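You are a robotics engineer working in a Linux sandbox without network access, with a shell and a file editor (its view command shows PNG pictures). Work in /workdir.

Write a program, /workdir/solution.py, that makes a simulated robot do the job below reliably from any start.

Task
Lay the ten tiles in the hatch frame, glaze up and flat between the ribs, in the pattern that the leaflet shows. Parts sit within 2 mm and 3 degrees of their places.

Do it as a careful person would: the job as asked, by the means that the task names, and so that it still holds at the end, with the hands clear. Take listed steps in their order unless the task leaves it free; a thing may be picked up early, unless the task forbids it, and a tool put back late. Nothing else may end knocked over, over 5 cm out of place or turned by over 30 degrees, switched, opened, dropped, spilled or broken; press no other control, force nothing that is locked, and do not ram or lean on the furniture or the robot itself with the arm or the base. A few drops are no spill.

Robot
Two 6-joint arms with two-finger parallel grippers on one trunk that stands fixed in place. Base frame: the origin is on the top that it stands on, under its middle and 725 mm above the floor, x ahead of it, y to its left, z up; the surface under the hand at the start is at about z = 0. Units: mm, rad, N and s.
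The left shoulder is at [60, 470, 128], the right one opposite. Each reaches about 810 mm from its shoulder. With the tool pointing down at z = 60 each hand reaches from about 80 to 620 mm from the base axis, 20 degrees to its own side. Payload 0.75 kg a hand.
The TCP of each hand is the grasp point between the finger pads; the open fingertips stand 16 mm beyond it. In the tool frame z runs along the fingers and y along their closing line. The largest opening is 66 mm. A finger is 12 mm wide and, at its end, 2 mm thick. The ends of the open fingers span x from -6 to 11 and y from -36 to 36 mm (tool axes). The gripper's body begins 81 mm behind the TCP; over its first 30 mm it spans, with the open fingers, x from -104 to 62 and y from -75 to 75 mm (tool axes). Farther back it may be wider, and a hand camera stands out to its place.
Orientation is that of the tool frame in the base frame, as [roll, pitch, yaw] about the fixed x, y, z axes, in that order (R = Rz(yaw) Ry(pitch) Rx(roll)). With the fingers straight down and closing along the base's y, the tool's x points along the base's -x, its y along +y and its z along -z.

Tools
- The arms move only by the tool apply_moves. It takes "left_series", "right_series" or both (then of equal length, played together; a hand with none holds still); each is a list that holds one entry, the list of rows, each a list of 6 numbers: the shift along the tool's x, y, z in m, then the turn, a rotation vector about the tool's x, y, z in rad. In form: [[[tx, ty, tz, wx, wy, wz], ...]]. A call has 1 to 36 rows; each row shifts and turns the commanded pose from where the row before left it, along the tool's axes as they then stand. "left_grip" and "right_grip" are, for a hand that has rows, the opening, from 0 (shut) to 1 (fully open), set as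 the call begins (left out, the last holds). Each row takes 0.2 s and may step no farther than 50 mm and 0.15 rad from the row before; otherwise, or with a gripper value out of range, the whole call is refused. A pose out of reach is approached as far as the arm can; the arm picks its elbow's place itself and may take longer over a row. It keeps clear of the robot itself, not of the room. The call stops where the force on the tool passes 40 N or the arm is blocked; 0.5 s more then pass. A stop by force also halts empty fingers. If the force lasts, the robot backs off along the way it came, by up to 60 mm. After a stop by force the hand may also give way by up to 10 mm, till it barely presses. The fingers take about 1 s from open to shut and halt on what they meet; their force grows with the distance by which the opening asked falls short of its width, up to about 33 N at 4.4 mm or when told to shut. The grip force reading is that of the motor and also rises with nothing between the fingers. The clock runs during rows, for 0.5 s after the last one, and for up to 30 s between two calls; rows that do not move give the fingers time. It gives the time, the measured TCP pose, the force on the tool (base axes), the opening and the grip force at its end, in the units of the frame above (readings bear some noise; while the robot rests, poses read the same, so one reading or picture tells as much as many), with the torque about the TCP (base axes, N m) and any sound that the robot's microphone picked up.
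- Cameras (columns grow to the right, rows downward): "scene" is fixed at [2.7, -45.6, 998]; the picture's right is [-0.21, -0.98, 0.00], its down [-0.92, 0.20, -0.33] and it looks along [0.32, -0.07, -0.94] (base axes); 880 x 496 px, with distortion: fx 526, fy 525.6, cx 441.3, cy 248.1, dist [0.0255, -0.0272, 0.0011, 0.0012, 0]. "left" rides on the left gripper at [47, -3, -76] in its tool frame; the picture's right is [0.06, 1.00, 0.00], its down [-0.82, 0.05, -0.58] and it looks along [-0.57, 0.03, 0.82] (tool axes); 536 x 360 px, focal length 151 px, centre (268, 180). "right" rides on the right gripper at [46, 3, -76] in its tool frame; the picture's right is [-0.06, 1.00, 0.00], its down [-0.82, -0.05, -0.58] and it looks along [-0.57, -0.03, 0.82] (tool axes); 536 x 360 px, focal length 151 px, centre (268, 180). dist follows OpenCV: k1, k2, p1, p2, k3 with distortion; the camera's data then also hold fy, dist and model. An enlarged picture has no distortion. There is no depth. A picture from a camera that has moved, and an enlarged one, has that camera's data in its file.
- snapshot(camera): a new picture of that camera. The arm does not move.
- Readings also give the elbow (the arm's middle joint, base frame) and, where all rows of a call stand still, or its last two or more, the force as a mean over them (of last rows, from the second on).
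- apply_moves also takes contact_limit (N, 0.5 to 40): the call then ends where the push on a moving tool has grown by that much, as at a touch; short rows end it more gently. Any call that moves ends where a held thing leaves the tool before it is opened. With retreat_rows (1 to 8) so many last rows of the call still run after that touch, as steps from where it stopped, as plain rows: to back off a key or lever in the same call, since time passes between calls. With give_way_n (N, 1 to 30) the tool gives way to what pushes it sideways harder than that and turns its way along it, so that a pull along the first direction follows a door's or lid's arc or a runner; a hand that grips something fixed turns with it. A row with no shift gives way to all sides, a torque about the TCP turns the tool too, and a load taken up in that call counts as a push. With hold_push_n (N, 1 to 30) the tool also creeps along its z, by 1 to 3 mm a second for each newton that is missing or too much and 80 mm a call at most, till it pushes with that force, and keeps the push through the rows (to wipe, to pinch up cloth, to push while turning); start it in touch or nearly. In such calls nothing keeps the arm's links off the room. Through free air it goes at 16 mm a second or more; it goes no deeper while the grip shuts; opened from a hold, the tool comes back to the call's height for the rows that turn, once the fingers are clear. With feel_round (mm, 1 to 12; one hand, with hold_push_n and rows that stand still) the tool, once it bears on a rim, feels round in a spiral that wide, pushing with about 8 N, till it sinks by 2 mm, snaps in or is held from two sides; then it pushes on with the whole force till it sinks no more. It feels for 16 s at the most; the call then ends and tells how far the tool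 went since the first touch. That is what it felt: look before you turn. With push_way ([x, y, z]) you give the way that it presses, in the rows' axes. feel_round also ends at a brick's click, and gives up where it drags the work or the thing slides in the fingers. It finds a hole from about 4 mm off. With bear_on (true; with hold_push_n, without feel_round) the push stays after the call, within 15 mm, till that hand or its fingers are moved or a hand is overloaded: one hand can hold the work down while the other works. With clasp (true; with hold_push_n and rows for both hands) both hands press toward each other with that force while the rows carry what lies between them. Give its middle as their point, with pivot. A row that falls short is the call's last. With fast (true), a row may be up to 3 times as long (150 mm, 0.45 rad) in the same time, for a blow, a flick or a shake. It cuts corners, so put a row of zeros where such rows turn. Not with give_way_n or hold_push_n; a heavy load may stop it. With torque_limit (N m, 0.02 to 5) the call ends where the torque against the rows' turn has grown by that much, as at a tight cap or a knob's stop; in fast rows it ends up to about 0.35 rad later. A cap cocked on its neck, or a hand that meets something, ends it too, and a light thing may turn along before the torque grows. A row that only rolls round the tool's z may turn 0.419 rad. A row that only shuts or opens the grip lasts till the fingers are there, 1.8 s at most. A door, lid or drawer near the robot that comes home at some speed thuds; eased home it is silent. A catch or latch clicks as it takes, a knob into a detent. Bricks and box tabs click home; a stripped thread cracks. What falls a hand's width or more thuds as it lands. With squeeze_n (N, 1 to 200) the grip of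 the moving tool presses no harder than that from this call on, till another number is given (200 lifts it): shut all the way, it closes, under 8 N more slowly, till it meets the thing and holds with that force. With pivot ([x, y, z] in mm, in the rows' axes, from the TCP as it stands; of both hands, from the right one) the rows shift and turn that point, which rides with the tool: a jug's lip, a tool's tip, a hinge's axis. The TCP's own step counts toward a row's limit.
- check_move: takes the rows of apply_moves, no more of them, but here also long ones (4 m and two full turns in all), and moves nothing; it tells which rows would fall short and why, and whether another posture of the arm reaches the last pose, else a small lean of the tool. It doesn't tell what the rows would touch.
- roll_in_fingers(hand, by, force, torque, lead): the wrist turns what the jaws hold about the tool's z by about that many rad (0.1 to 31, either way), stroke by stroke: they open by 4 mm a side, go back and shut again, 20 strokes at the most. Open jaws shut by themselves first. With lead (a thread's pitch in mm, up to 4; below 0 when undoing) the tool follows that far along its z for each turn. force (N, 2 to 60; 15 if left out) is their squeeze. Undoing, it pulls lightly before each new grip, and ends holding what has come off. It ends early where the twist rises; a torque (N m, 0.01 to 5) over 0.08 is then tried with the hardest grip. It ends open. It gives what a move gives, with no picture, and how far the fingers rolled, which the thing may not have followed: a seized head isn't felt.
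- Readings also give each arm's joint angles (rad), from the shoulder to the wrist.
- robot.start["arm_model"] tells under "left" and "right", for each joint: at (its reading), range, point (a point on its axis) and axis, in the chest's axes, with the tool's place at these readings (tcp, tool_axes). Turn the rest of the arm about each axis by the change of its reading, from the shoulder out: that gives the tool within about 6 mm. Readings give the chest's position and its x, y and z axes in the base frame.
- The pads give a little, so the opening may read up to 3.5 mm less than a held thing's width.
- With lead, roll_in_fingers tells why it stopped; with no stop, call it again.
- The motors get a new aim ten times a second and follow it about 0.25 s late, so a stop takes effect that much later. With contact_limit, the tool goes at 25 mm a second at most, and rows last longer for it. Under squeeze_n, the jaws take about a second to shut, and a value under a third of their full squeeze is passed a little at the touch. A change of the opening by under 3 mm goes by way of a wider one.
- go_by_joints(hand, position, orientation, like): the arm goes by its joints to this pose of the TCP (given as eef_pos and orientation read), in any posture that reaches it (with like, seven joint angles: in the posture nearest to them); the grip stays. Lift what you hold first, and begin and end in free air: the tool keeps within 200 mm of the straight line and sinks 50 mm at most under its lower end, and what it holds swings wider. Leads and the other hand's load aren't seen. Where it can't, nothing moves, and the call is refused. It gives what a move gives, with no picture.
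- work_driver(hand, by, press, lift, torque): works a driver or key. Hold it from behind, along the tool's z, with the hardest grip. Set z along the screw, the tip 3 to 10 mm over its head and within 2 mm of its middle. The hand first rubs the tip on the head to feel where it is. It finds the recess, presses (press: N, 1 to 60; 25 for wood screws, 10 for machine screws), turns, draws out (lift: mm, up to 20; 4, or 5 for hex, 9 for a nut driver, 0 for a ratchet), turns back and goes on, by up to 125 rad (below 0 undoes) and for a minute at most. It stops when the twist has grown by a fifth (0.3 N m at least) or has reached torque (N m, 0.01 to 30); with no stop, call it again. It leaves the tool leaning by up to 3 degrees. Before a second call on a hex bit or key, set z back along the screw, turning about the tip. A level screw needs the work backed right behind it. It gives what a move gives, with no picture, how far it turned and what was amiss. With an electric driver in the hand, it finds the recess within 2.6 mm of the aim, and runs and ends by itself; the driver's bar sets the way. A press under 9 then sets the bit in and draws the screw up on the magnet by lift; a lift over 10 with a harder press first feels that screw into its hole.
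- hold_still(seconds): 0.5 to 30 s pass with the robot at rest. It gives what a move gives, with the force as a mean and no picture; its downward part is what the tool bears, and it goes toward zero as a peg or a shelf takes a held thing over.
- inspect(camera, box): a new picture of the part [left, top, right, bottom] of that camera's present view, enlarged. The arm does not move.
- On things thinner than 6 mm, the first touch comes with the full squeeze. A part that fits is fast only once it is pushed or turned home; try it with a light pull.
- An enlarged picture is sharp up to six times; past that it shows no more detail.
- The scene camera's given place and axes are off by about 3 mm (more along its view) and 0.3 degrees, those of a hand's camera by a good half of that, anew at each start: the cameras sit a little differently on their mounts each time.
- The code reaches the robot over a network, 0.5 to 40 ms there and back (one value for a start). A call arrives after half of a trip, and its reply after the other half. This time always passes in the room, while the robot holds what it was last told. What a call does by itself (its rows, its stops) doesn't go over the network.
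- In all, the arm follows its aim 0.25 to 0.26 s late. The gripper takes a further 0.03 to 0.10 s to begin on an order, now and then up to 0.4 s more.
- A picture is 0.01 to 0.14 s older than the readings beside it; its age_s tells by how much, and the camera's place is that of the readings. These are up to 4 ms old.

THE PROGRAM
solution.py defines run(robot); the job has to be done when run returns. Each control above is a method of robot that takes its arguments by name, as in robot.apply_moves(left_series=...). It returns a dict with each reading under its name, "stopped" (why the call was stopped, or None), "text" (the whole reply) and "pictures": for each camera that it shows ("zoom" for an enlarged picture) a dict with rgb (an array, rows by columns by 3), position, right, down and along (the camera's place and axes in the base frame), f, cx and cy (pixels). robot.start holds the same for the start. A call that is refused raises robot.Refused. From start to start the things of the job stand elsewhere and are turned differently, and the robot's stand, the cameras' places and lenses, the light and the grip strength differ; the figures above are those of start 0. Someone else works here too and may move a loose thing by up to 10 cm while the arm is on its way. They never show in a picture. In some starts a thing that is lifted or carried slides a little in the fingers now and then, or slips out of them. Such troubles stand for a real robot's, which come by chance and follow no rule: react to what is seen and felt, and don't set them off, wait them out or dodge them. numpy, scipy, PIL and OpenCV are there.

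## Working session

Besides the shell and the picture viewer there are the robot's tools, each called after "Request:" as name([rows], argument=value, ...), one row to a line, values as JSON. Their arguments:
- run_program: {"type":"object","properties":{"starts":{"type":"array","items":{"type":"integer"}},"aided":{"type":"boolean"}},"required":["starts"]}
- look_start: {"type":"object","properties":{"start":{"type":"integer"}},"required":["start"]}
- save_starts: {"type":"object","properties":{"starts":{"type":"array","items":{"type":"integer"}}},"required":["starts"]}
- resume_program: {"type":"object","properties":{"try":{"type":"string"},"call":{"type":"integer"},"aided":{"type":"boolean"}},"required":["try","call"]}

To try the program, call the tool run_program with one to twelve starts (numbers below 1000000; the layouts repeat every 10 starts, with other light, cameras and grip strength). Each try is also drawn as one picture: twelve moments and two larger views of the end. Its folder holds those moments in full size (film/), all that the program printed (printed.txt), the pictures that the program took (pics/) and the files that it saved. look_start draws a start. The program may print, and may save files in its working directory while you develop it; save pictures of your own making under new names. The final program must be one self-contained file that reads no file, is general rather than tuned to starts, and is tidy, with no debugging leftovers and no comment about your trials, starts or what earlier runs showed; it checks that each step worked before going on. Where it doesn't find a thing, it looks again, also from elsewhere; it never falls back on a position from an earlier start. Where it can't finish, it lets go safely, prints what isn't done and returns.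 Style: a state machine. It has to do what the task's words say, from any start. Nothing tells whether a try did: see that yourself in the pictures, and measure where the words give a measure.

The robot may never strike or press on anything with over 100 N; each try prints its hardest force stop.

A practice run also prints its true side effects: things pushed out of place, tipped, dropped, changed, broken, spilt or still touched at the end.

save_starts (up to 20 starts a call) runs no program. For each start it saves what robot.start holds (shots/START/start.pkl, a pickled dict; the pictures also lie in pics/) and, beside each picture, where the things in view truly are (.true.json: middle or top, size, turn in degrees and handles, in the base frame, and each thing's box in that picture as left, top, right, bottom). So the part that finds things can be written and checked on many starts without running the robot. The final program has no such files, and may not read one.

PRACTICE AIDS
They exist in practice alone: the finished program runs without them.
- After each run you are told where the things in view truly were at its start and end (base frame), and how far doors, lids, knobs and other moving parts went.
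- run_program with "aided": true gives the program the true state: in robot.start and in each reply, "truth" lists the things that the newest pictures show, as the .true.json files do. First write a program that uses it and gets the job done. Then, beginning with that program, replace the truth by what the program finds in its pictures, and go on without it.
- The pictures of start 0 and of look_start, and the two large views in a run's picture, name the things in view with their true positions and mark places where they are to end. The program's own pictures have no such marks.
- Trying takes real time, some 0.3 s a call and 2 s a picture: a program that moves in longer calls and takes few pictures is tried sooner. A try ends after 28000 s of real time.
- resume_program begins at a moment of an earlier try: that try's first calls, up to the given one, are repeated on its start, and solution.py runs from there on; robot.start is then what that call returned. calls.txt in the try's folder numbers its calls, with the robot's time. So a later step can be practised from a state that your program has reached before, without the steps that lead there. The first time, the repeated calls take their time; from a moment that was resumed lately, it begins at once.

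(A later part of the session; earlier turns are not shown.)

Request:
run_program(starts=[45128,11746,5123,1500,6364], aided=true)

```text
start 45128: the program ran to its end; ended at 1046 s after 623 calls; force stops 0; side effects: none; picture: runs/033_start45128/film.png
truly, at the start (base frame, mm): hatch frame middle [351.0, -144.0, 7.0], turned -98.0 degrees; long tile middle [162.0, -330.0, 5.0], turned -2.0 degrees; long tile middle [525.0, 144.0, 5.0], turned -101.0 degrees; long tile middle [488.0, -403.0, 5.0], turned -92.0 degrees; long tile middle [272.0, 32.0, 5.0], turned -1.0 degrees; square tile middle [266.0, -433.0, 5.0], turned -110.0 degrees; square tile middle [422.0, 185.0, 5.0], turned -119.0 degrees; narrow tile middle [460.0, 21.0, 5.0], turned -77.0 degrees; narrow tile middle [402.0, -398.0, 5.0], turned -27.0 degrees; narrow tile middle [281.0, 201.0, 5.0], turned 14.0 degrees; narrow tile middle [370.0, -515.0, 5.0], turned 25.0 degrees; leaflet middle [641.0, -235.0, 133.0], turned -92.0 degrees
truly, at the end (base frame, mm): hatch frame middle [350.0, -142.0, 7.0], turned -98.0 degrees; long tile middle [297.0, -83.0, 13.0], turned 83.0 degrees; long tile middle [386.0, -200.0, 13.0], turned 82.0 degrees; long tile middle [305.0, -215.0, 13.0], turned -8.0 degrees; long tile middle [379.0, -68.0, 13.0], turned -8.0 degrees; square tile middle [346.0, -116.0, 13.0], turned -9.0 degrees; square tile middle [339.0, -166.0, 13.0], turned -98.0 degrees; narrow tile middle [410.0, -125.0, 13.0], turned -98.0 degrees; narrow tile middle [286.0, -172.0, 13.0], turned 173.0 degrees; narrow tile middle [384.0, -121.0, 13.0], turned -98.0 degrees; narrow tile middle [289.0, -147.0, 13.0], turned 172.0 degrees
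All ten tiles are laid.

start 11746: the program ran to its end; ended at 1008 s after 602 calls; force stops 0; side effects: none; picture: runs/033_start11746/film.png
truly, at the start (base frame, mm): hatch frame middle [329.0, 67.0, 7.0], turned -102.0 degrees; long tile middle [284.0, -122.0, 5.0], turned 7.0 degrees; long tile middle [487.0, 330.0, 5.0], turned -74.0 degrees; long tile middle [505.0, -148.0, 5.0], turned -89.0 degrees; long tile middle [137.0, 249.0, 5.0], turned 30.0 degrees; square tile middle [350.0, -223.0, 5.0], turned -84.0 degrees; square tile middle [358.0, 400.0, 5.0], turned -106.0 degrees; narrow tile middle [372.0, 258.0, 5.0], turned -110.0 degrees; narrow tile middle [415.0, -133.0, 5.0], turned -3.0 degrees; narrow tile middle [302.0, 488.0, 5.0], turned 25.0 degrees; narrow tile middle [447.0, -315.0, 5.0], turned -16.0 degrees; leaflet middle [678.0, 19.0, 133.0], turned -88.0 degrees
truly, at the end (base frame, mm): hatch frame middle [329.0, 67.0, 7.0], turned -102.0 degrees; long tile middle [360.0, 6.0, 13.0], turned 78.0 degrees; long tile middle [281.0, 129.0, 13.0], turned 78.0 degrees; long tile middle [362.0, 139.0, 13.0], turned -12.0 degrees; long tile middle [279.0, -2.0, 13.0], turned -12.0 degrees; square tile middle [325.0, 94.0, 13.0], turned -102.0 degrees; square tile middle [315.0, 43.0, 13.0], turned 168.0 degrees; narrow tile middle [390.0, 80.0, 13.0], turned -102.0 degrees; narrow tile middle [364.0, 85.0, 13.0], turned -102.0 degrees; narrow tile middle [262.0, 42.0, 13.0], turned 168.0 degrees; narrow tile middle [268.0, 67.0, 13.0], turned -12.0 degrees
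All ten tiles are laid.

start 5123: the program ran to its end; ended at 1397 s after 719 calls; force stops 2, the hardest at 40 N; side effects: none; picture: runs/033_start5123/film.png
truly, at the start (base frame, mm): hatch frame middle [289.0, -176.0, 7.0], turned -110.0 degrees; long tile middle [193.0, -386.0, 5.0], turned 12.0 degrees; long tile middle [473.0, 170.0, 5.0], turned -91.0 degrees; long tile middle [409.0, -482.0, 5.0], turned -116.0 degrees; long tile middle [175.0, 59.0, 5.0], turned 7.0 degrees; square tile middle [297.0, -396.0, 5.0], turned -54.0 degrees; square tile middle [383.0, 164.0, 5.0], turned -82.0 degrees; narrow tile middle [351.0, 34.0, 5.0], turned -53.0 degrees; narrow tile middle [472.0, -252.0, 5.0], turned -10.0 degrees; narrow tile middle [388.0, 274.0, 5.0], turned -24.0 degrees; narrow tile middle [373.0, -588.0, 5.0], turned 11.0 degrees; leaflet middle [660.0, -281.0, 133.0], turned -83.0 degrees
truly, at the end (base frame, mm): hatch frame middle [289.0, -176.0, 7.0], turned -110.0 degrees; long tile middle [312.0, -240.0, 13.0], turned -110.0 degrees; long tile middle [250.0, -107.0, 13.0], turned -110.0 degrees; long tile middle [230.0, -237.0, 13.0], turned -20.0 degrees; long tile middle [332.0, -109.0, 13.0], turned -20.0 degrees; square tile middle [290.0, -149.0, 13.0], turned -21.0 degrees; square tile middle [272.0, -197.0, 13.0], turned -20.0 degrees; narrow tile middle [350.0, -170.0, 13.0], turned -110.0 degrees; narrow tile middle [326.0, -161.0, 13.0], turned -110.0 degrees; narrow tile middle [219.0, -192.0, 13.0], turned -20.0 degrees; narrow tile middle [228.0, -168.0, 13.0], turned 160.0 degrees; leaflet middle [660.0, -281.0, 133.0], turned -83.0 degrees
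carry_over was interrupted: stopped in row 14 (right hand): the held thing left the tool; the commanded pose is now the measured one
drag was interrupted: stopped in row 7 (left hand): the force on the tool passed its limit at 40 N (the readings are from after the stop); the commanded pose is now the measured one
drag was interrupted: stopped in row 6 (right hand): the force on the tool passed its limit at 40 N (the readings are from after the stop); the commanded pose is now the measured one
All ten tiles are laid.

start 1500: the program ran to its end; ended at 1586 s after 835 calls; force stops 3, the hardest at 40 N; side effects: none; picture: runs/033_start1500/film.png
truly, at the start (base frame, mm): hatch frame middle [294.0, -190.0, 7.0], turned -88.0 degrees; long tile middle [260.0, -356.0, 5.0], turned 5.0 degrees; long tile middle [522.0, 86.0, 5.0], turned -60.0 degrees; long tile middle [469.0, -467.0, 5.0], turned -67.0 degrees; long tile middle [266.0, -13.0, 5.0], turned 25.0 degrees; square tile middle [211.0, -460.0, 5.0], turned -70.0 degrees; square tile middle [287.0, 184.0, 5.0], turned -63.0 degrees; narrow tile middle [351.0, 94.0, 5.0], turned -97.0 degrees; narrow tile middle [375.0, -346.0, 5.0], turned 15.0 degrees; narrow tile middle [181.0, 125.0, 5.0], turned 17.0 degrees; narrow tile middle [380.0, -445.0, 5.0], turned -12.0 degrees; leaflet middle [667.0, -254.0, 133.0], turned -86.0 degrees
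truly, at the end (base frame, mm): hatch frame middle [294.0, -190.0, 7.0], turned -88.0 degrees; long tile middle [232.0, -140.0, 13.0], turned -88.0 degrees; long tile middle [339.0, -240.0, 13.0], turned 91.0 degrees; long tile middle [261.0, -269.0, 13.0], turned -178.0 degrees; long tile middle [309.0, -112.0, 13.0], turned 2.0 degrees; square tile middle [285.0, -164.0, 13.0], turned 2.0 degrees; square tile middle [286.0, -217.0, 13.0], turned -88.0 degrees; narrow tile middle [234.0, -205.0, 13.0], turned 2.0 degrees; narrow tile middle [323.0, -163.0, 13.0], turned -88.0 degrees; narrow tile middle [235.0, -231.0, 13.0], turned 2.0 degrees; narrow tile middle [349.0, -162.0, 13.0], turned -88.0 degrees
drag was interrupted: stopped in row 6 (left hand): the force on the tool passed its limit at 40 N (the readings are from after the stop); the commanded pose is now the measured one
drag was interrupted: stopped in row 6 (right hand): the force on the tool passed its limit at 40 N (the readings are from after the stop); the commanded pose is now the measured one
drag was interrupted: stopped in row 6 (right hand): the force on the tool passed its limit at 40 N (the readings are from after the stop); the commanded pose is now the measured one
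All ten tiles are laid.

start 6364: the program ran to its end; ended at 1012 s after 617 calls; force stops 1, the hardest at 40 N; side effects: none; picture: runs/033_start6364/film.png
truly, at the start (base frame, mm): hatch frame middle [358.0, 73.0, 7.0], turned -124.0 degrees; long tile middle [152.0, -33.0, 5.0], turned -11.0 degrees; long tile middle [478.0, 437.0, 5.0], turned -95.0 degrees; long tile middle [430.0, -255.0, 5.0], turned -85.0 degrees; long tile middle [211.0, 272.0, 5.0], turned -2.0 degrees; square tile middle [278.0, -145.0, 5.0], turned -57.0 degrees; square tile middle [257.0, 432.0, 5.0], turned -95.0 degrees; narrow tile middle [483.0, 329.0, 5.0], turned -96.0 degrees; narrow tile middle [487.0, -107.0, 5.0], turned -31.0 degrees; narrow tile middle [341.0, 505.0, 5.0], turned 8.0 degrees; narrow tile middle [184.0, -248.0, 5.0], turned -22.0 degrees; leaflet middle [680.0, 74.0, 133.0], turned -92.0 degrees
truly, at the end (base frame, mm): hatch frame middle [356.0, 75.0, 7.0], turned -124.0 degrees; long tile middle [363.0, 7.0, 13.0], turned -124.0 degrees; long tile middle [336.0, 152.0, 13.0], turned -124.0 degrees; long tile middle [415.0, 129.0, 13.0], turned -34.0 degrees; long tile middle [284.0, 30.0, 13.0], turned 145.0 degrees; square tile middle [364.0, 101.0, 13.0], turned 145.0 degrees; square tile middle [334.0, 59.0, 13.0], turned -124.0 degrees; narrow tile middle [418.0, 65.0, 13.0], turned -124.0 degrees; narrow tile middle [396.0, 79.0, 13.0], turned -124.0 degrees; narrow tile middle [285.0, 76.0, 13.0], turned 146.0 degrees; narrow tile middle [299.0, 98.0, 13.0], turned 146.0 degrees
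drag was interrupted: stopped in row 7 (left hand): the force on the tool passed its limit at 40 N (the readings are from after the stop); the commanded pose is now the measured one
All ten tiles are laid.
```

```bash
cd /workdir; cp dev/sol_031.py solution.py; python3 dev/story.py $(cd runs; ls -d 033_*) | grep -v "^[0-9]* [0-9]*s review" | cut -c1-300; grep -h "DRAWN\|RESCUE\|STOPPED\|TEXT" runs/033_*/log.txt | sed 's/turn.*hand-target/ht/; s/force \[[^]]*\]/F/' | cut -c1-150
```

```text
== 033_start11746 survey@0 spoil@10
10 31s yellow(26,0): Al drag@12 spoil@18 Al drag@20 spoil@26 Al drag@29 Al drag@38 Al drag@46 Al g c lay(3) [0.3/-0.4]
77 136s blue(-26,0): Ar g down Al g c lay(2) [0.5/-0.1]
115 195s black(-26,65): Al23 g c lay(2) [0.5/0.3?] rub [0.9/0.3] spoil@145
145 240s red(-26,39): Al0 drag@147 Ar49 g down Al49 g c lay(2) [0.3/0.2] spoil@196
196 326s red(39,-52): Al0 drag@198 Al0 drag@207 Al0 drag@215 Al23 g c lay(3) [0.3/0.2]
249 413s black(13,-52): Ar49 g c lay(4) [1.1/2.5?] rub [n1 0.6/3.4?] Al23(3) rub [0.8/1.1]
301 509s teal(52,52): Ar g c lay blocked@321(3) set_back@322 c lay(4) [1.3/1.9 RIDE1/20?] rub [1.0/-0.3]
357 597s teal(-52,-52): Al g c lay(3) [0.6/0.2] spoil@384
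384 634s cream(-78,26): Al drag@386 spoil@392 Ar drag@397 spoil@403 Al drag@407 Ar g down Al g c lay(4) [0.4/0.1]
490 800s cream(78,-26): Al drag@492 Al drag@500 Al g c lay(4) [0.9/0.6]
 602 1008 real 1358 cpu 133
== 033_start1500 survey@0 spoil@27
28 95s yellow(26,0): Al drag@30 spoil@36 Al drag@38 spoil@45 Al drag@47 spoil@53 Al drag@56 Al drag@65 Al drag@73 Al g down Ar g c lay(2) [0.7/-0.2]
117 230s blue(-26,0): Ar drag@119 Ar g c lay(4) [0.4/-0.1]
153 277s black(-26,65): Ar49 seek_tile@155 spoil@157 Ar0 drag@160 spoil@166 Ar0 drag@168 Ar0 seek_tile@177 survey@181 Ar23 survey@202 Ar23 seek_tile@223 survey@227 Ar0 drag@247 Ar0 drag@249 Ar0 drag@251 Ar0 drag@253 Ar0 Ar23 Ar0 drag@259 Ar0 drag@261 Ar0 Ar23 Ar0 Ar23 Ar0
271 665s red(-26,39): Ar49 Ar49 g c lay(3) [0.4/0.5] spoil@304
305 718s red(39,-52): Al0 drag@307 spoil@315 Al0 drag@317 spoil@323 Al0 drag@325 spoil@331 Al0 drag@334 Al0 drag@343 Al0 drag@352 STOP@355:40 N recover@355 survey@358 Al0 drag@381 Al23 g down Ar23 g blocked@414 Ar49 g c lay(3) [0.2/0.3]
444 974s black(13,-52): Al23 g down Ar49 g c lay(3) [0.6/1.7?] rub [0.8/1.9] spoil@496
496 1057s teal(52,52): Ar drag@498 Al g down Ar g blocked@551 Al g down Ar Ar g c lay(3) [0.5/0.3]
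603 1218s teal(-52,-52): Ar drag@605 STOP@608:40 N recover@608 survey@611 Ar drag@624 STOP@627:40 N recover@627 survey@630 Ar drag@644 Ar g c lay(4) [0.7/0.4]
678 1351s cream(-78,26): Ar g blocked@686 c lay(3) [0.2/-0.0]
703 1380s cream(78,-26): Ar g c lay(4) [0.4/0.3]
794 1513s black(-26,65): Ar0 drag@796 Ar49 g c lay(2) [0.3/1.0?] rub [0.7/1.0]
 835 1586 real 2017 cpu 249
== 033_start45128 survey@0
28 92s yellow(26,0): Al g down Ar g c lay(3) [0.4/-0.1] spoil@74
74 161s blue(-26,0): Ar drag@76 Ar drag@85 Ar drag@93 Ar g c lay(3) [0.4/0.0] spoil@125
125 237s black(-26,65): Ar0 drag@127 spoil@133 Ar0 drag@135 spoil@141 Al0 drag@146 Ar49 g c lay(2) recover@179 set_back@182 c lay(3) [0.7/0.1?] rub [0.3/0.3] spoil@208
209 374s red(-26,39): Ar0 drag@211 spoil@217 Ar0 drag@219 spoil@225 Ar0 drag@227 spoil@233 Al0 drag@237 Al49 g down Ar49 g c lay(2) [0.4/0.2]
283 499s red(39,-52): Ar0 drag@285 Ar0 drag@293 Ar23 g c lay(3) [0.5/0.2] spoil@327
327 568s black(13,-52): Ar0 drag@329 Ar0 drag@338 Ar0 drag@347 Ar49 g c lay(4) [0.7/1.6?] rub [1.5/3.7?] rub [0.3/1.3]
402 692s teal(52,52): Al g down Ar g c lay(2) [0.7/0.3] spoil@446
446 772s teal(-52,-52): Ar drag@448 Ar drag@457 Ar g c lay(3) [0.4/0.5]
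491 836s cream(-78,26): Ar g c lay(3) [1.0/2.3 RIDE1/20?] rub [0.7/-0.2]
529 885s cream(78,-26): Ar g c lay(4) [1.0/-0.0]
 623 1046 real 1405 cpu 142
== 033_start5123 survey@0
26 82s yellow(26,0): Al g down Ar g c lay(3) [0.2/-0.0]
75 152s blue(-26,0): Ar g c lay(3) [0.3/0.0] spoil@99
99 182s black(-26,65): Ar0 drag@101 spoil@107 Ar0 drag@109 Ar49 g c STOP@136:slip recover@136 seek_tile@138 Ar23(3) rub [0.9/0.6] spoil@153
154 284s red(-26,39): Al0 drag@156 spoil@162 Al0 drag@164 spoil@170 Al0 drag@172 Ar49 g c lay(4) [0.5/0.4] spoil@210
211 365s red(39,-52): Al0 drag@213 Al0 drag@222 STOP@225:40 N recover@225 survey@228 Al0 drag@234 Al0 drag@242 Al23 g down Ar23 g c lay(4) [0.3/0.3] spoil@291
291 490s black(13,-52): Ar0 drag@293 Ar0 drag@302 STOP@305:40 N recover@305 survey@308 Ar^23 seek_tile@329 Ar^23 seek_tile@334 survey@339 Ar^23 survey@359 Ar49 seek_tile@379 Ar49 seek_tile@386 survey@392 Ar0 Ar23 Ar0 drag@415 Ar0 drag@423 Ar49 g c lay(2) [1.1/1.3?] rub [0.9/1.2] spoil@461
462 979s teal(52,52): Al drag@464 spoil@470 Al drag@472 Ar drag@483 Ar g c lay(5) [0.3/0.7]
527 1083s teal(-52,-52): Al g down Ar g c lay(2) [0.3/0.5] spoil@567
567 1149s cream(-78,26): Ar drag@569 spoil@577 Ar drag@579 spoil@585 Ar drag@587 Ar g blocked@602 c lay(4) [1.2/3.1 RIDE1/21?] rub [0.3/0.7]
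630 1243s cream(78,-26): Ar drag@632 Ar g c lay(2) [0.4/0.2]
 719 1397 real 1716 cpu 215
== 033_start6364 survey@0 spoil@10
10 28s yellow(26,0): Al drag@12 Al drag@21 Al drag@29 Al g c lay(3) [0.3/-0.2]
66 110s blue(-26,0): Ar g down Al g c lay(2) [0.2/-0.1] spoil@108
109 184s black(-26,65): Ar0 drag@111 Al23 g c lay(4) [0.7/2.3?] rub [0.7/1.2] spoil@159
159 258s red(-26,39): Al0 drag@162 spoil@169 Al0 drag@171 Ar23 g down Al49 g c lay(3) [0.3/0.2]
226 367s red(39,-52): Al0 drag@229 STOP@232:40 N recover@232 survey@235 Al0 drag@241 Al23 g c lay(4) [0.9/0.2] spoil@276
277 454s black(13,-52): Ar0 drag@279 Ar0 drag@289 Ar0 drag@298 Ar49 g down Al49 g c lay(1) recover@340 set_back@343 c lay(3) [0.9/1.7?] rub [1.1/1.6]
370 600s teal(52,52): Al g c lay(5) [0.8/0.3]
406 653s teal(-52,-52): Al g c lay(4) [0.3/-0.1] spoil@438
438 693s cream(-78,26): Al drag@440 Ar Ar g blocked@458 Ar g down Al g c lay(4) [1.1/3.2 RIDE2/21?] rub [0.1/0.5]
518 831s cream(78,-26): Al drag@520 Al g c lay(4) [0.7/0.1]
 617 1012 real 1377 cpu 139
  16    46    DRAWN r=315 lean 0.00 wanted [-68.7  15. ] got [-62.  13.] ht [ 4.4 -1.7  3.5] F [12.7 -2.1  2.9]
  24    57    DRAWN r=249 lean 0.00 wanted [-72.2  18.5] got [-66.  19.] ht [ 5.4 -0.4  3.8] F [12.3 -3.2  3.6]
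  33    70    DRAWN r=174 lean 0.25 wanted [-40.7   9.2] got [-33.   7.] ht [ 4.9 -0.7  2. ] F [ 9.  -2.8  8.1]
  38    77    RESCUE yellow r=135
  42    85    DRAWN r=135 lean 0.25 wanted [ 43.3 -25. ] got [ 45. -25.] ht [-0.3  1.1  1.5] F [-11.3   6.7  10.6]
  46    90    RESCUE yellow r=188
  50    97    DRAWN r=188 lean 0.00 wanted [ 43.3 -25. ] got [ 45. -25.] ht [ 0.6 -0.1  2.1] F [-10.7   5.9   9.6]
 151   254    DRAWN r=245 lean 0.00 wanted [-60.4  -5.9] got [-54.  -6.] ht [ 4.8 -0.1  3.7] F [12.6  2.6  2.7]
 202   338    DRAWN r=189 lean 0.25 wanted [-54.3  -3.4] got [-48.  -2.] ht [6.3 0.6 3.2] F [14.3  1.7  8.5]
 207   344    RESCUE red r=138
 211   352    DRAWN r=138 lean 0.25 wanted [50.  0.] got [49.  0.] ht [-1.5  0.4  2.3] F [-14.8   0.   14.9]
 215   357    RESCUE red r=189
 219   364    DRAWN r=189 lean 0.00 wanted [ 43.3 -25. ] got [ 45. -24.] ht [0.8 1.2 2.7] F [-13.1   2.8  12.6]
 390   647    DRAWN r=238 lean 0.00 wanted [-19.2  64.4] got [-17.  58.] ht [ 1.8 -6.4  2.8] F [  3.1 -12.8   3.6]
 401   672    DRAWN r=546 lean 0.50 wanted [56.2 39.2] got [55. 40.] ht [-0.8  1.1  3.4] F [-14.3 -10.9   3.7]
 411   695    DRAWN r=177 lean 0.25 wanted [-15.4  41.2] got [-14.  36.] ht [ 1.  -4.8  2.1] F [  3.4 -12.3   5. ]
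 492   805    RESCUE cream r=137
 496   813    DRAWN r=137 lean 0.25 wanted [ -0. -50.] got [  0. -48.] ht [-0.   1.4  1.8] F [-1.1 14.6 14.3]
 500   818    RESCUE cream r=184
 504   825    DRAWN r=184 lean 0.00 wanted [ -0. -50.] got [  1. -50.] ht [0.9 0.2 2.2] F [-0.3 14.2 13.4]
  34   106    DRAWN r=365 lean 0.00 wanted [-41.2  52.6] got [-38.  49.] ht [ 1.8 -2.8  3.2] F [  8.4 -10.6   1.6]
  43   118    DRAWN r=302 lean 0.00 wanted [-45.6  57.5] got [-43.  55.] ht [ 2.5 -1.7  3.3] F [  7.  -10.3   3. ]
  51   131    DRAWN r=231 lean 0.00 wanted [-45.1  56.6] got [-41.  48.] ht [ 4.4 -7.   2.5] F [  9.4 -11.5   5.6]
  60   144    DRAWN r=166 lean 0.25 wanted [-18.9  27.2] got [-14.  22.] ht [ 3.2 -3.7  2.1] F [  9.5 -10.4   4.1]
  65   151    RESCUE yellow r=138
  69   159    DRAWN r=138 lean 0.25 wanted [ 25.  -43.3] got [ 24. -42.] ht [-1.6  1.8  1.8] F [-8.3 15.4 16.3]
  73   164    RESCUE yellow r=187
  77   172    DRAWN r=187 lean 0.00 wanted [  0. -50.] got [  3. -50.] ht [1.9 0.3 2.5] F [-2.9 15.  12.7]
 119   234    RESCUE blue r=155
 123   242    DRAWN r=155 lean 0.25 wanted [50.  0.] got [49. -1.] ht [-2.3  0.3  3.3] F [-19.1   0.7  19.6]
 164   305    DRAWN r=326 lean 0.00 wanted [-74.7 -14.6] got [-70. -13.] ht [4.8 1.3 4.4] F [13.4  2.2  4.2]
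 172   320    DRAWN r=251 lean 0.00 wanted [-70.4  -4.1] got [-67.  -4.] ht [4.  1.1 2.4] F [13.1  0.  -0.8]
 247   564    RESCUE black r=184
 249   570    RESCUE black r=184
 251   576    RESCUE black r=184
 253   582    RESCUE black r=184
 259   609    RESCUE black r=184
 261   614    RESCUE black r=184
 313   732    DRAWN r=364 lean 0.00 wanted [-22.7  58.5] got [-21.  56.] ht [ 1.4 -1.7  3.3] F [  6.4 -12.4   0.4]
 321   742    DRAWN r=304 lean 0.00 wanted [-24.   68.6] got [-23.  63.] ht [ 1.6 -2.9  3. ] F [  6.3 -10.9   2.1]
 329   753    DRAWN r=236 lean 0.00 wanted [-23.2  71. ] got [-21.  66.] ht [ 2.3 -4.8  2.7] F [  2.5 -13.1   0.8]
 338   766    DRAWN r=165 lean 0.50 wanted [-15.7  43.3] got [-13.  35.] ht [ 4.2 -7.4  2.4] F [  7.9 -13.8  11.6]
 343   773    RESCUE red r=126
 347   782    DRAWN r=126 lean 0.50 wanted [ 25.  -43.3] got [ 22. -39.] ht [-2.9  4.9  1.8] F [-9.1 15.  17.2]
 352   789    RESCUE red r=172
 355   795   STOPPED stopped in row 6 (left hand): the force on the tool passed its limit at 40 N (the readings are from after the stop); the commande
 381   876    RESCUE red r=176
 385   884    DRAWN r=176 lean 0.00 wanted [ -0. -50.] got [  2. -50.] ht [1.6 0.1 3.1] F [-1.9 17.9 18. ]
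 502  1067    DRAWN r=234 lean 0.01 wanted [-59.4 -37.5] got [-51. -31.] ht [8.2 5.6 3.1] F [13.6  9.7  7.9]
 605  1223    RESCUE teal r=170
 608  1228   STOPPED stopped in row 6 (right hand): the force on the tool passed its limit at 40 N (the readings are from after the stop); the command
 624  1262    RESCUE teal r=175
 627  1268   STOPPED stopped in row 6 (right hand): the force on the tool passed its limit at 40 N (the readings are from after the stop); the command
 644  1302    RESCUE teal r=177
 648  1308    DRAWN r=177 lean 0.01 wanted [43.3 25. ] got [43. 24.] ht [-0.2  0.5  2.7] F [-14.8  -6.7  13.9]
 796  1518    RESCUE black r=186
 800  1526    DRAWN r=186 lean 0.25 wanted [43.3 25. ] got [43. 22.] ht [-0.9 -2.2  2.7] F [-13.   -8.   11.7]
  80   175    DRAWN r=215 lean 0.25 wanted [-72.4 -16.4] got [-66. -14.] ht [7.4 0.7 3.3] F [13.6  2.   7.5]
  85   181    RESCUE blue r=146
  89   190    DRAWN r=146 lean 0.25 wanted [43.3 25. ] got [43. 22.] ht [-0.2 -2.4  3.8] F [-17.5  -7.7  20. ]
  93   195    RESCUE blue r=192
  97   202    DRAWN r=192 lean 0.00 wanted [ 43.3 -25. ] got [ 45. -23.] ht [2.3 3.  3.3] F [-12.    3.6   9.8]
 131   251    DRAWN r=321 lean 0.00 wanted [-81.    2.5] got [-77.   5.] ht [5.9 0.9 5.4] F [14.  -1.3  8.5]
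 139   263    DRAWN r=241 lean 0.00 wanted [-70.3  10.2] got [-63.  10.] ht [ 7.9 -2.6  4.7] F [12.8 -4.   9.5]
 150   288    DRAWN r=599 lean 0.50 wanted [ 36.8 -35.3] got [ 37. -38.] ht [ 1.5 -2.1  5.6] F [-13.3  17.    3.5]
 215   384    DRAWN r=356 lean 0.00 wanted [-75.2 -22.4] got [-70. -19.] ht [4.9 1.5 4.4] F [12.5  4.1  4. ]
 223   398    DRAWN r=281 lean 0.00 wanted [-72.2 -13.9] got [-68. -11.] ht [5.4 0.9 3.8] F [11.8  1.3  1.2]
 231   412    DRAWN r=212 lean 0.25 wanted [-72.1 -16.6] got [-64. -14.] ht [8.1 1.3 3.2] F [15.4  3.9 12.5]
 241   430    DRAWN r=348 lean 0.00 wanted [-41.7  57.2] got [-40.  54.] ht [ 1.2 -4.   4.4] F [ 6.1 -9.6  3.5]
 285   505    RESCUE red r=144
 289   512    DRAWN r=144 lean 0.25 wanted [43.3 25. ] got [42. 20.] ht [-0.8 -3.4  3.2] F [-14.   -6.9  15.4]
 293   518    RESCUE red r=191
 297   526    DRAWN r=191 lean 0.00 wanted [25.  43.3] got [29. 42.] ht [ 2.  -1.5  3.6] F [-12.1  -9.8  13.1]
 333   582    DRAWN r=177 lean 0.25 wanted [-46.5   2.6] got [-39.   3.] ht [ 8.2 -1.   4.4] F [14.3 -0.9  8.5]
 338   589    RESCUE black r=135
 342   598    DRAWN r=135 lean 0.25 wanted [ 43.3 -25. ] got [ 41. -24.] ht [-1.5  2.4  3.9] F [-13.5   6.1  11.8]
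 347   604    RESCUE black r=179
 351   612    DRAWN r=179 lean 0.00 wanted [50.  0.] got [50. -2.] ht [ 1.1 -0.7  2.9] F [-17.1   0.3  14. ]
 452   785    DRAWN r=176 lean 0.25 wanted [-19.7 -18.4] got [-13. -11.] ht [6.3 6.3 2.6] F [11.  11.4 11.3]
 457   791    RESCUE teal r=158
 461   799    DRAWN r=158 lean 0.25 wanted [43.3 25. ] got [41. 23.] ht [-1.7  0.7  2.7] F [-14.1 -10.3  15.7]
 105   194    DRAWN r=337 lean 0.00 wanted [-67.7  33.7] got [-64.  33.] ht [ 2.9 -0.7  2.9] F [ 9.4 -5.6  0.8]
 113   208    DRAWN r=265 lean 0.00 wanted [-69.3  23.4] got [-66.  22.] ht [ 2.5 -1.6  3.1] F [10.8 -3.6 -0.1]
 136   239   STOPPED stopped in row 14 (right hand): the held thing left the tool; the commanded pose is now the measured one
 160   294    DRAWN r=382 lean 0.00 wanted [-60.3  41.2] got [-55.  41.] ht [ 3.2 -0.8  5.3] F [10.5 -7.1  1.9]
 168   306    DRAWN r=314 lean 0.00 wanted [-65.7  34.7] got [-60.  32.] ht [ 4.3 -3.3  4.9] F [11.4 -5.   4.4]
 176   318    DRAWN r=246 lean 0.00 wanted [-66.2  37.7] got [-60.  33.] ht [ 6.9 -4.7  4.1] F [13.  -4.2  5.7]
 217   374    DRAWN r=175 lean 0.25 wanted [-33.   24.3] got [-26.  20.] ht [ 6.5 -4.2  3.7] F [11.9 -9.  11.3]
 222   381    RESCUE red r=140
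 225   388   STOPPED stopped in row 7 (left hand): the force on the tool passed its limit at 40 N (the readings are from after the stop); the commande
 234   404    RESCUE red r=143
 238   412    DRAWN r=143 lean 0.25 wanted [ 43.3 -25. ] got [ 44. -24.] ht [-1.9  1.4  2.9] F [-14.7   6.8  15.8]
 242   418    RESCUE red r=195
 246   426    DRAWN r=195 lean 0.00 wanted [50.  0.] got [51. -2.] ht [ 1.  -2.   3.8] F [-15.3   1.6  14.4]
 297   505    DRAWN r=195 lean 0.25 wanted [-56.8  27.8] got [-52.  27.] ht [ 2.  -0.3  2. ] F [ 9.3 -4.7  4.1]
 302   512    RESCUE black r=137
 305   518   STOPPED stopped in row 6 (right hand): the force on the tool passed its limit at 40 N (the readings are from after the stop); the command
 415   898    RESCUE black r=141
 419   907    DRAWN r=141 lean 0.50 wanted [ 43.3 -25. ] got [ 40. -24.] ht [-3.1  1.2  0.7] F [-12.4   5.6  13.9]
 423   912    RESCUE black r=188
 427   920    DRAWN r=188 lean 0.00 wanted [50.  0.] got [51. -2.] ht [-0.3  0.2  1.9] F [-9.9  2.3  1.6]
 468   989    DRAWN r=510 lean 0.01 wanted [ 50.7 -30.4] got [ 53. -30.] ht [-1.   1.3  3.5] F [-19.6  11.6   3.5]
 476  1005    DRAWN r=567 lean 0.50 wanted [ 49.7 -36.8] got [ 50. -36.] ht [-0.2  0.8  4.2] F [-13.9  13.4   4.2]
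 483  1021    RESCUE teal r=160
 487  1028    DRAWN r=160 lean 0.00 wanted [43.3 25. ] got [44. 25.] ht [0.8 1.  2.6] F [-14.9  -9.8  17.9]
 575  1164    DRAWN r=353 lean 0.00 wanted [-72.2   7.6] got [-60.   8.] ht [5.2 0.9 3.9] F [12.3 -2.1  1.5]
 583  1176    DRAWN r=292 lean 0.00 wanted [-81.4   0.8] got [-77.   2.] ht [3.8 0.6 3.6] F [11.6 -2.   4.2]
 591  1189    DRAWN r=214 lean 0.25 wanted [-69.5   1.4] got [-62.   2.] ht [ 0.4 -0.   2.7] F [ 9.   0.1 -2.9]
 632  1247    RESCUE cream r=152
 636  1254    DRAWN r=152 lean 0.25 wanted [50.  0.] got [48. -1.] ht [-1.8 -0.1  1.6] F [-13.8  -0.9  11.2]
  16    42    DRAWN r=197 lean 0.25 wanted [-60.3  16.9] got [-54.  15.] ht [ 5.  -0.5  3. ] F [13.2 -1.5  6.5]
  21    49    RESCUE yellow r=139
  25    57    DRAWN r=140 lean 0.25 wanted [50.  0.] got [49. -2.] ht [-2.4 -0.6  3.1] F [-17.5  -0.9  16.3]
  29    62    RESCUE yellow r=190
  33    69    DRAWN r=190 lean 0.00 wanted [50.  0.] got [49. -1.] ht [-0.9 -0.8  3.5] F [-16.8  -0.8  15.3]
 115   195    DRAWN r=261 lean 0.00 wanted [-35.3 -60.8] got [-33. -56.] ht [3.1 5.1 3.3] F [ 6.8 11.5  7.2]
 167   276    DRAWN r=281 lean 0.00 wanted [-70.   -2.5] got [-64.   0.] ht [6.4 1.6 3.6] F [13.4  0.4  8.4]
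 175   288    DRAWN r=215 lean 0.25 wanted [-72.8 -12.5] got [-67. -11.] ht [6.4 1.6 2.9] F [13.5  1.6  7.9]
 229   376    RESCUE red r=145
 232   383   STOPPED stopped in row 7 (left hand): the force on the tool passed its limit at 40 N (the readings are from after the stop); the commande
 241   397    RESCUE red r=150
 245   405    DRAWN r=150 lean 0.25 wanted [50.  0.] got [50.  0.] ht [-2.   0.2  3.4] F [-16.3  -1.5  15.9]
 284   467    DRAWN r=191 lean 0.50 wanted [-34.4 -58.7] got [-34. -55.] ht [1.5 3.9 2.2] F [ 4.9 11.6  3.7]
 289   474    RESCUE black r=126
 293   482    DRAWN r=126 lean 0.25 wanted [25.  43.3] got [25. 42.] ht [ 0.4 -0.8  2.1] F [ -7.6 -10.9   9.8]
 298   488    RESCUE black r=176
 303   497    DRAWN r=176 lean 0.00 wanted [25.  43.3] got [26. 42.] ht [ 0.  -0.8  3.1] F [ -7.7 -11.6  11.2]
 444   704    DRAWN r=247 lean 0.00 wanted [-45.7  61.8] got [-44.  59.] ht [ 1.3 -2.7  2.6] F [  6.6 -10.3   1.9]
 520   838    RESCUE cream r=173
 524   845    DRAWN r=173 lean 0.00 wanted [ 25.  -43.3] got [ 24. -43.] ht [-0.5  1.5  2.9] F [-10.9  16.8  20.4]
```

```bash
cd /workdir; ls; ls dev; ls src; wc -l src/*.py; cmp solution.py dev/sol_031.py && echo same
```

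```text
__pycache__
dev
pics
runs
shots
solution.py
src
start0
v
an1.py
an2.py
an3.py
an4.py
an5.py
an6.py
an7.py
an_post.py
an_post2.py
an_post3.py
an_post4.py
base.py
brief.py
build.sh
data.py
e.py
ends.py
exp_cell.py
exp_ctl.py
exp_drag.py
exp_flip.py
exp_frame.py
exp_map.py
exp_mix.py
exp_off.py
exp_post.py
exp_trunk.py
exp_views.py
fit0.py
foot.py
kin.py
leaf.py
plot.py
replay.py
sol_020.py
sol_027.py
sol_031.py
src_010
src_014
src_016
src_020
src_024
src_027
src_031
st1.py
st2.py
st3.py
story.py
sub.py
t.py
t2.py
t3.py
t_back.py
t_black.py
t_blk.py
t_blk2.py
t_blk3.py
t_cal.py
t_check.py
t_check2.py
t_chk4.py
t_drive.py
t_edge.py
t_empty.py
t_empty2.py
t_empty3.py
t_find.py
t_fing.py
t_frame.py
t_held.py
t_moved.py
t_plan.py
t_res.py
t_shift.py
t_soft.py
t_stand.py
t_tile.py
t_veto.py
t_view.py
verify020.py
verify027.py
a_geom.py
b_find.py
c_fit.py
d_arm.py
e_plan.py
f_job.py
   181 src/a_geom.py
   178 src/b_find.py
   344 src/c_fit.py
   410 src/d_arm.py
   258 src/e_plan.py
   675 src/f_job.py
  2046 total
same
```

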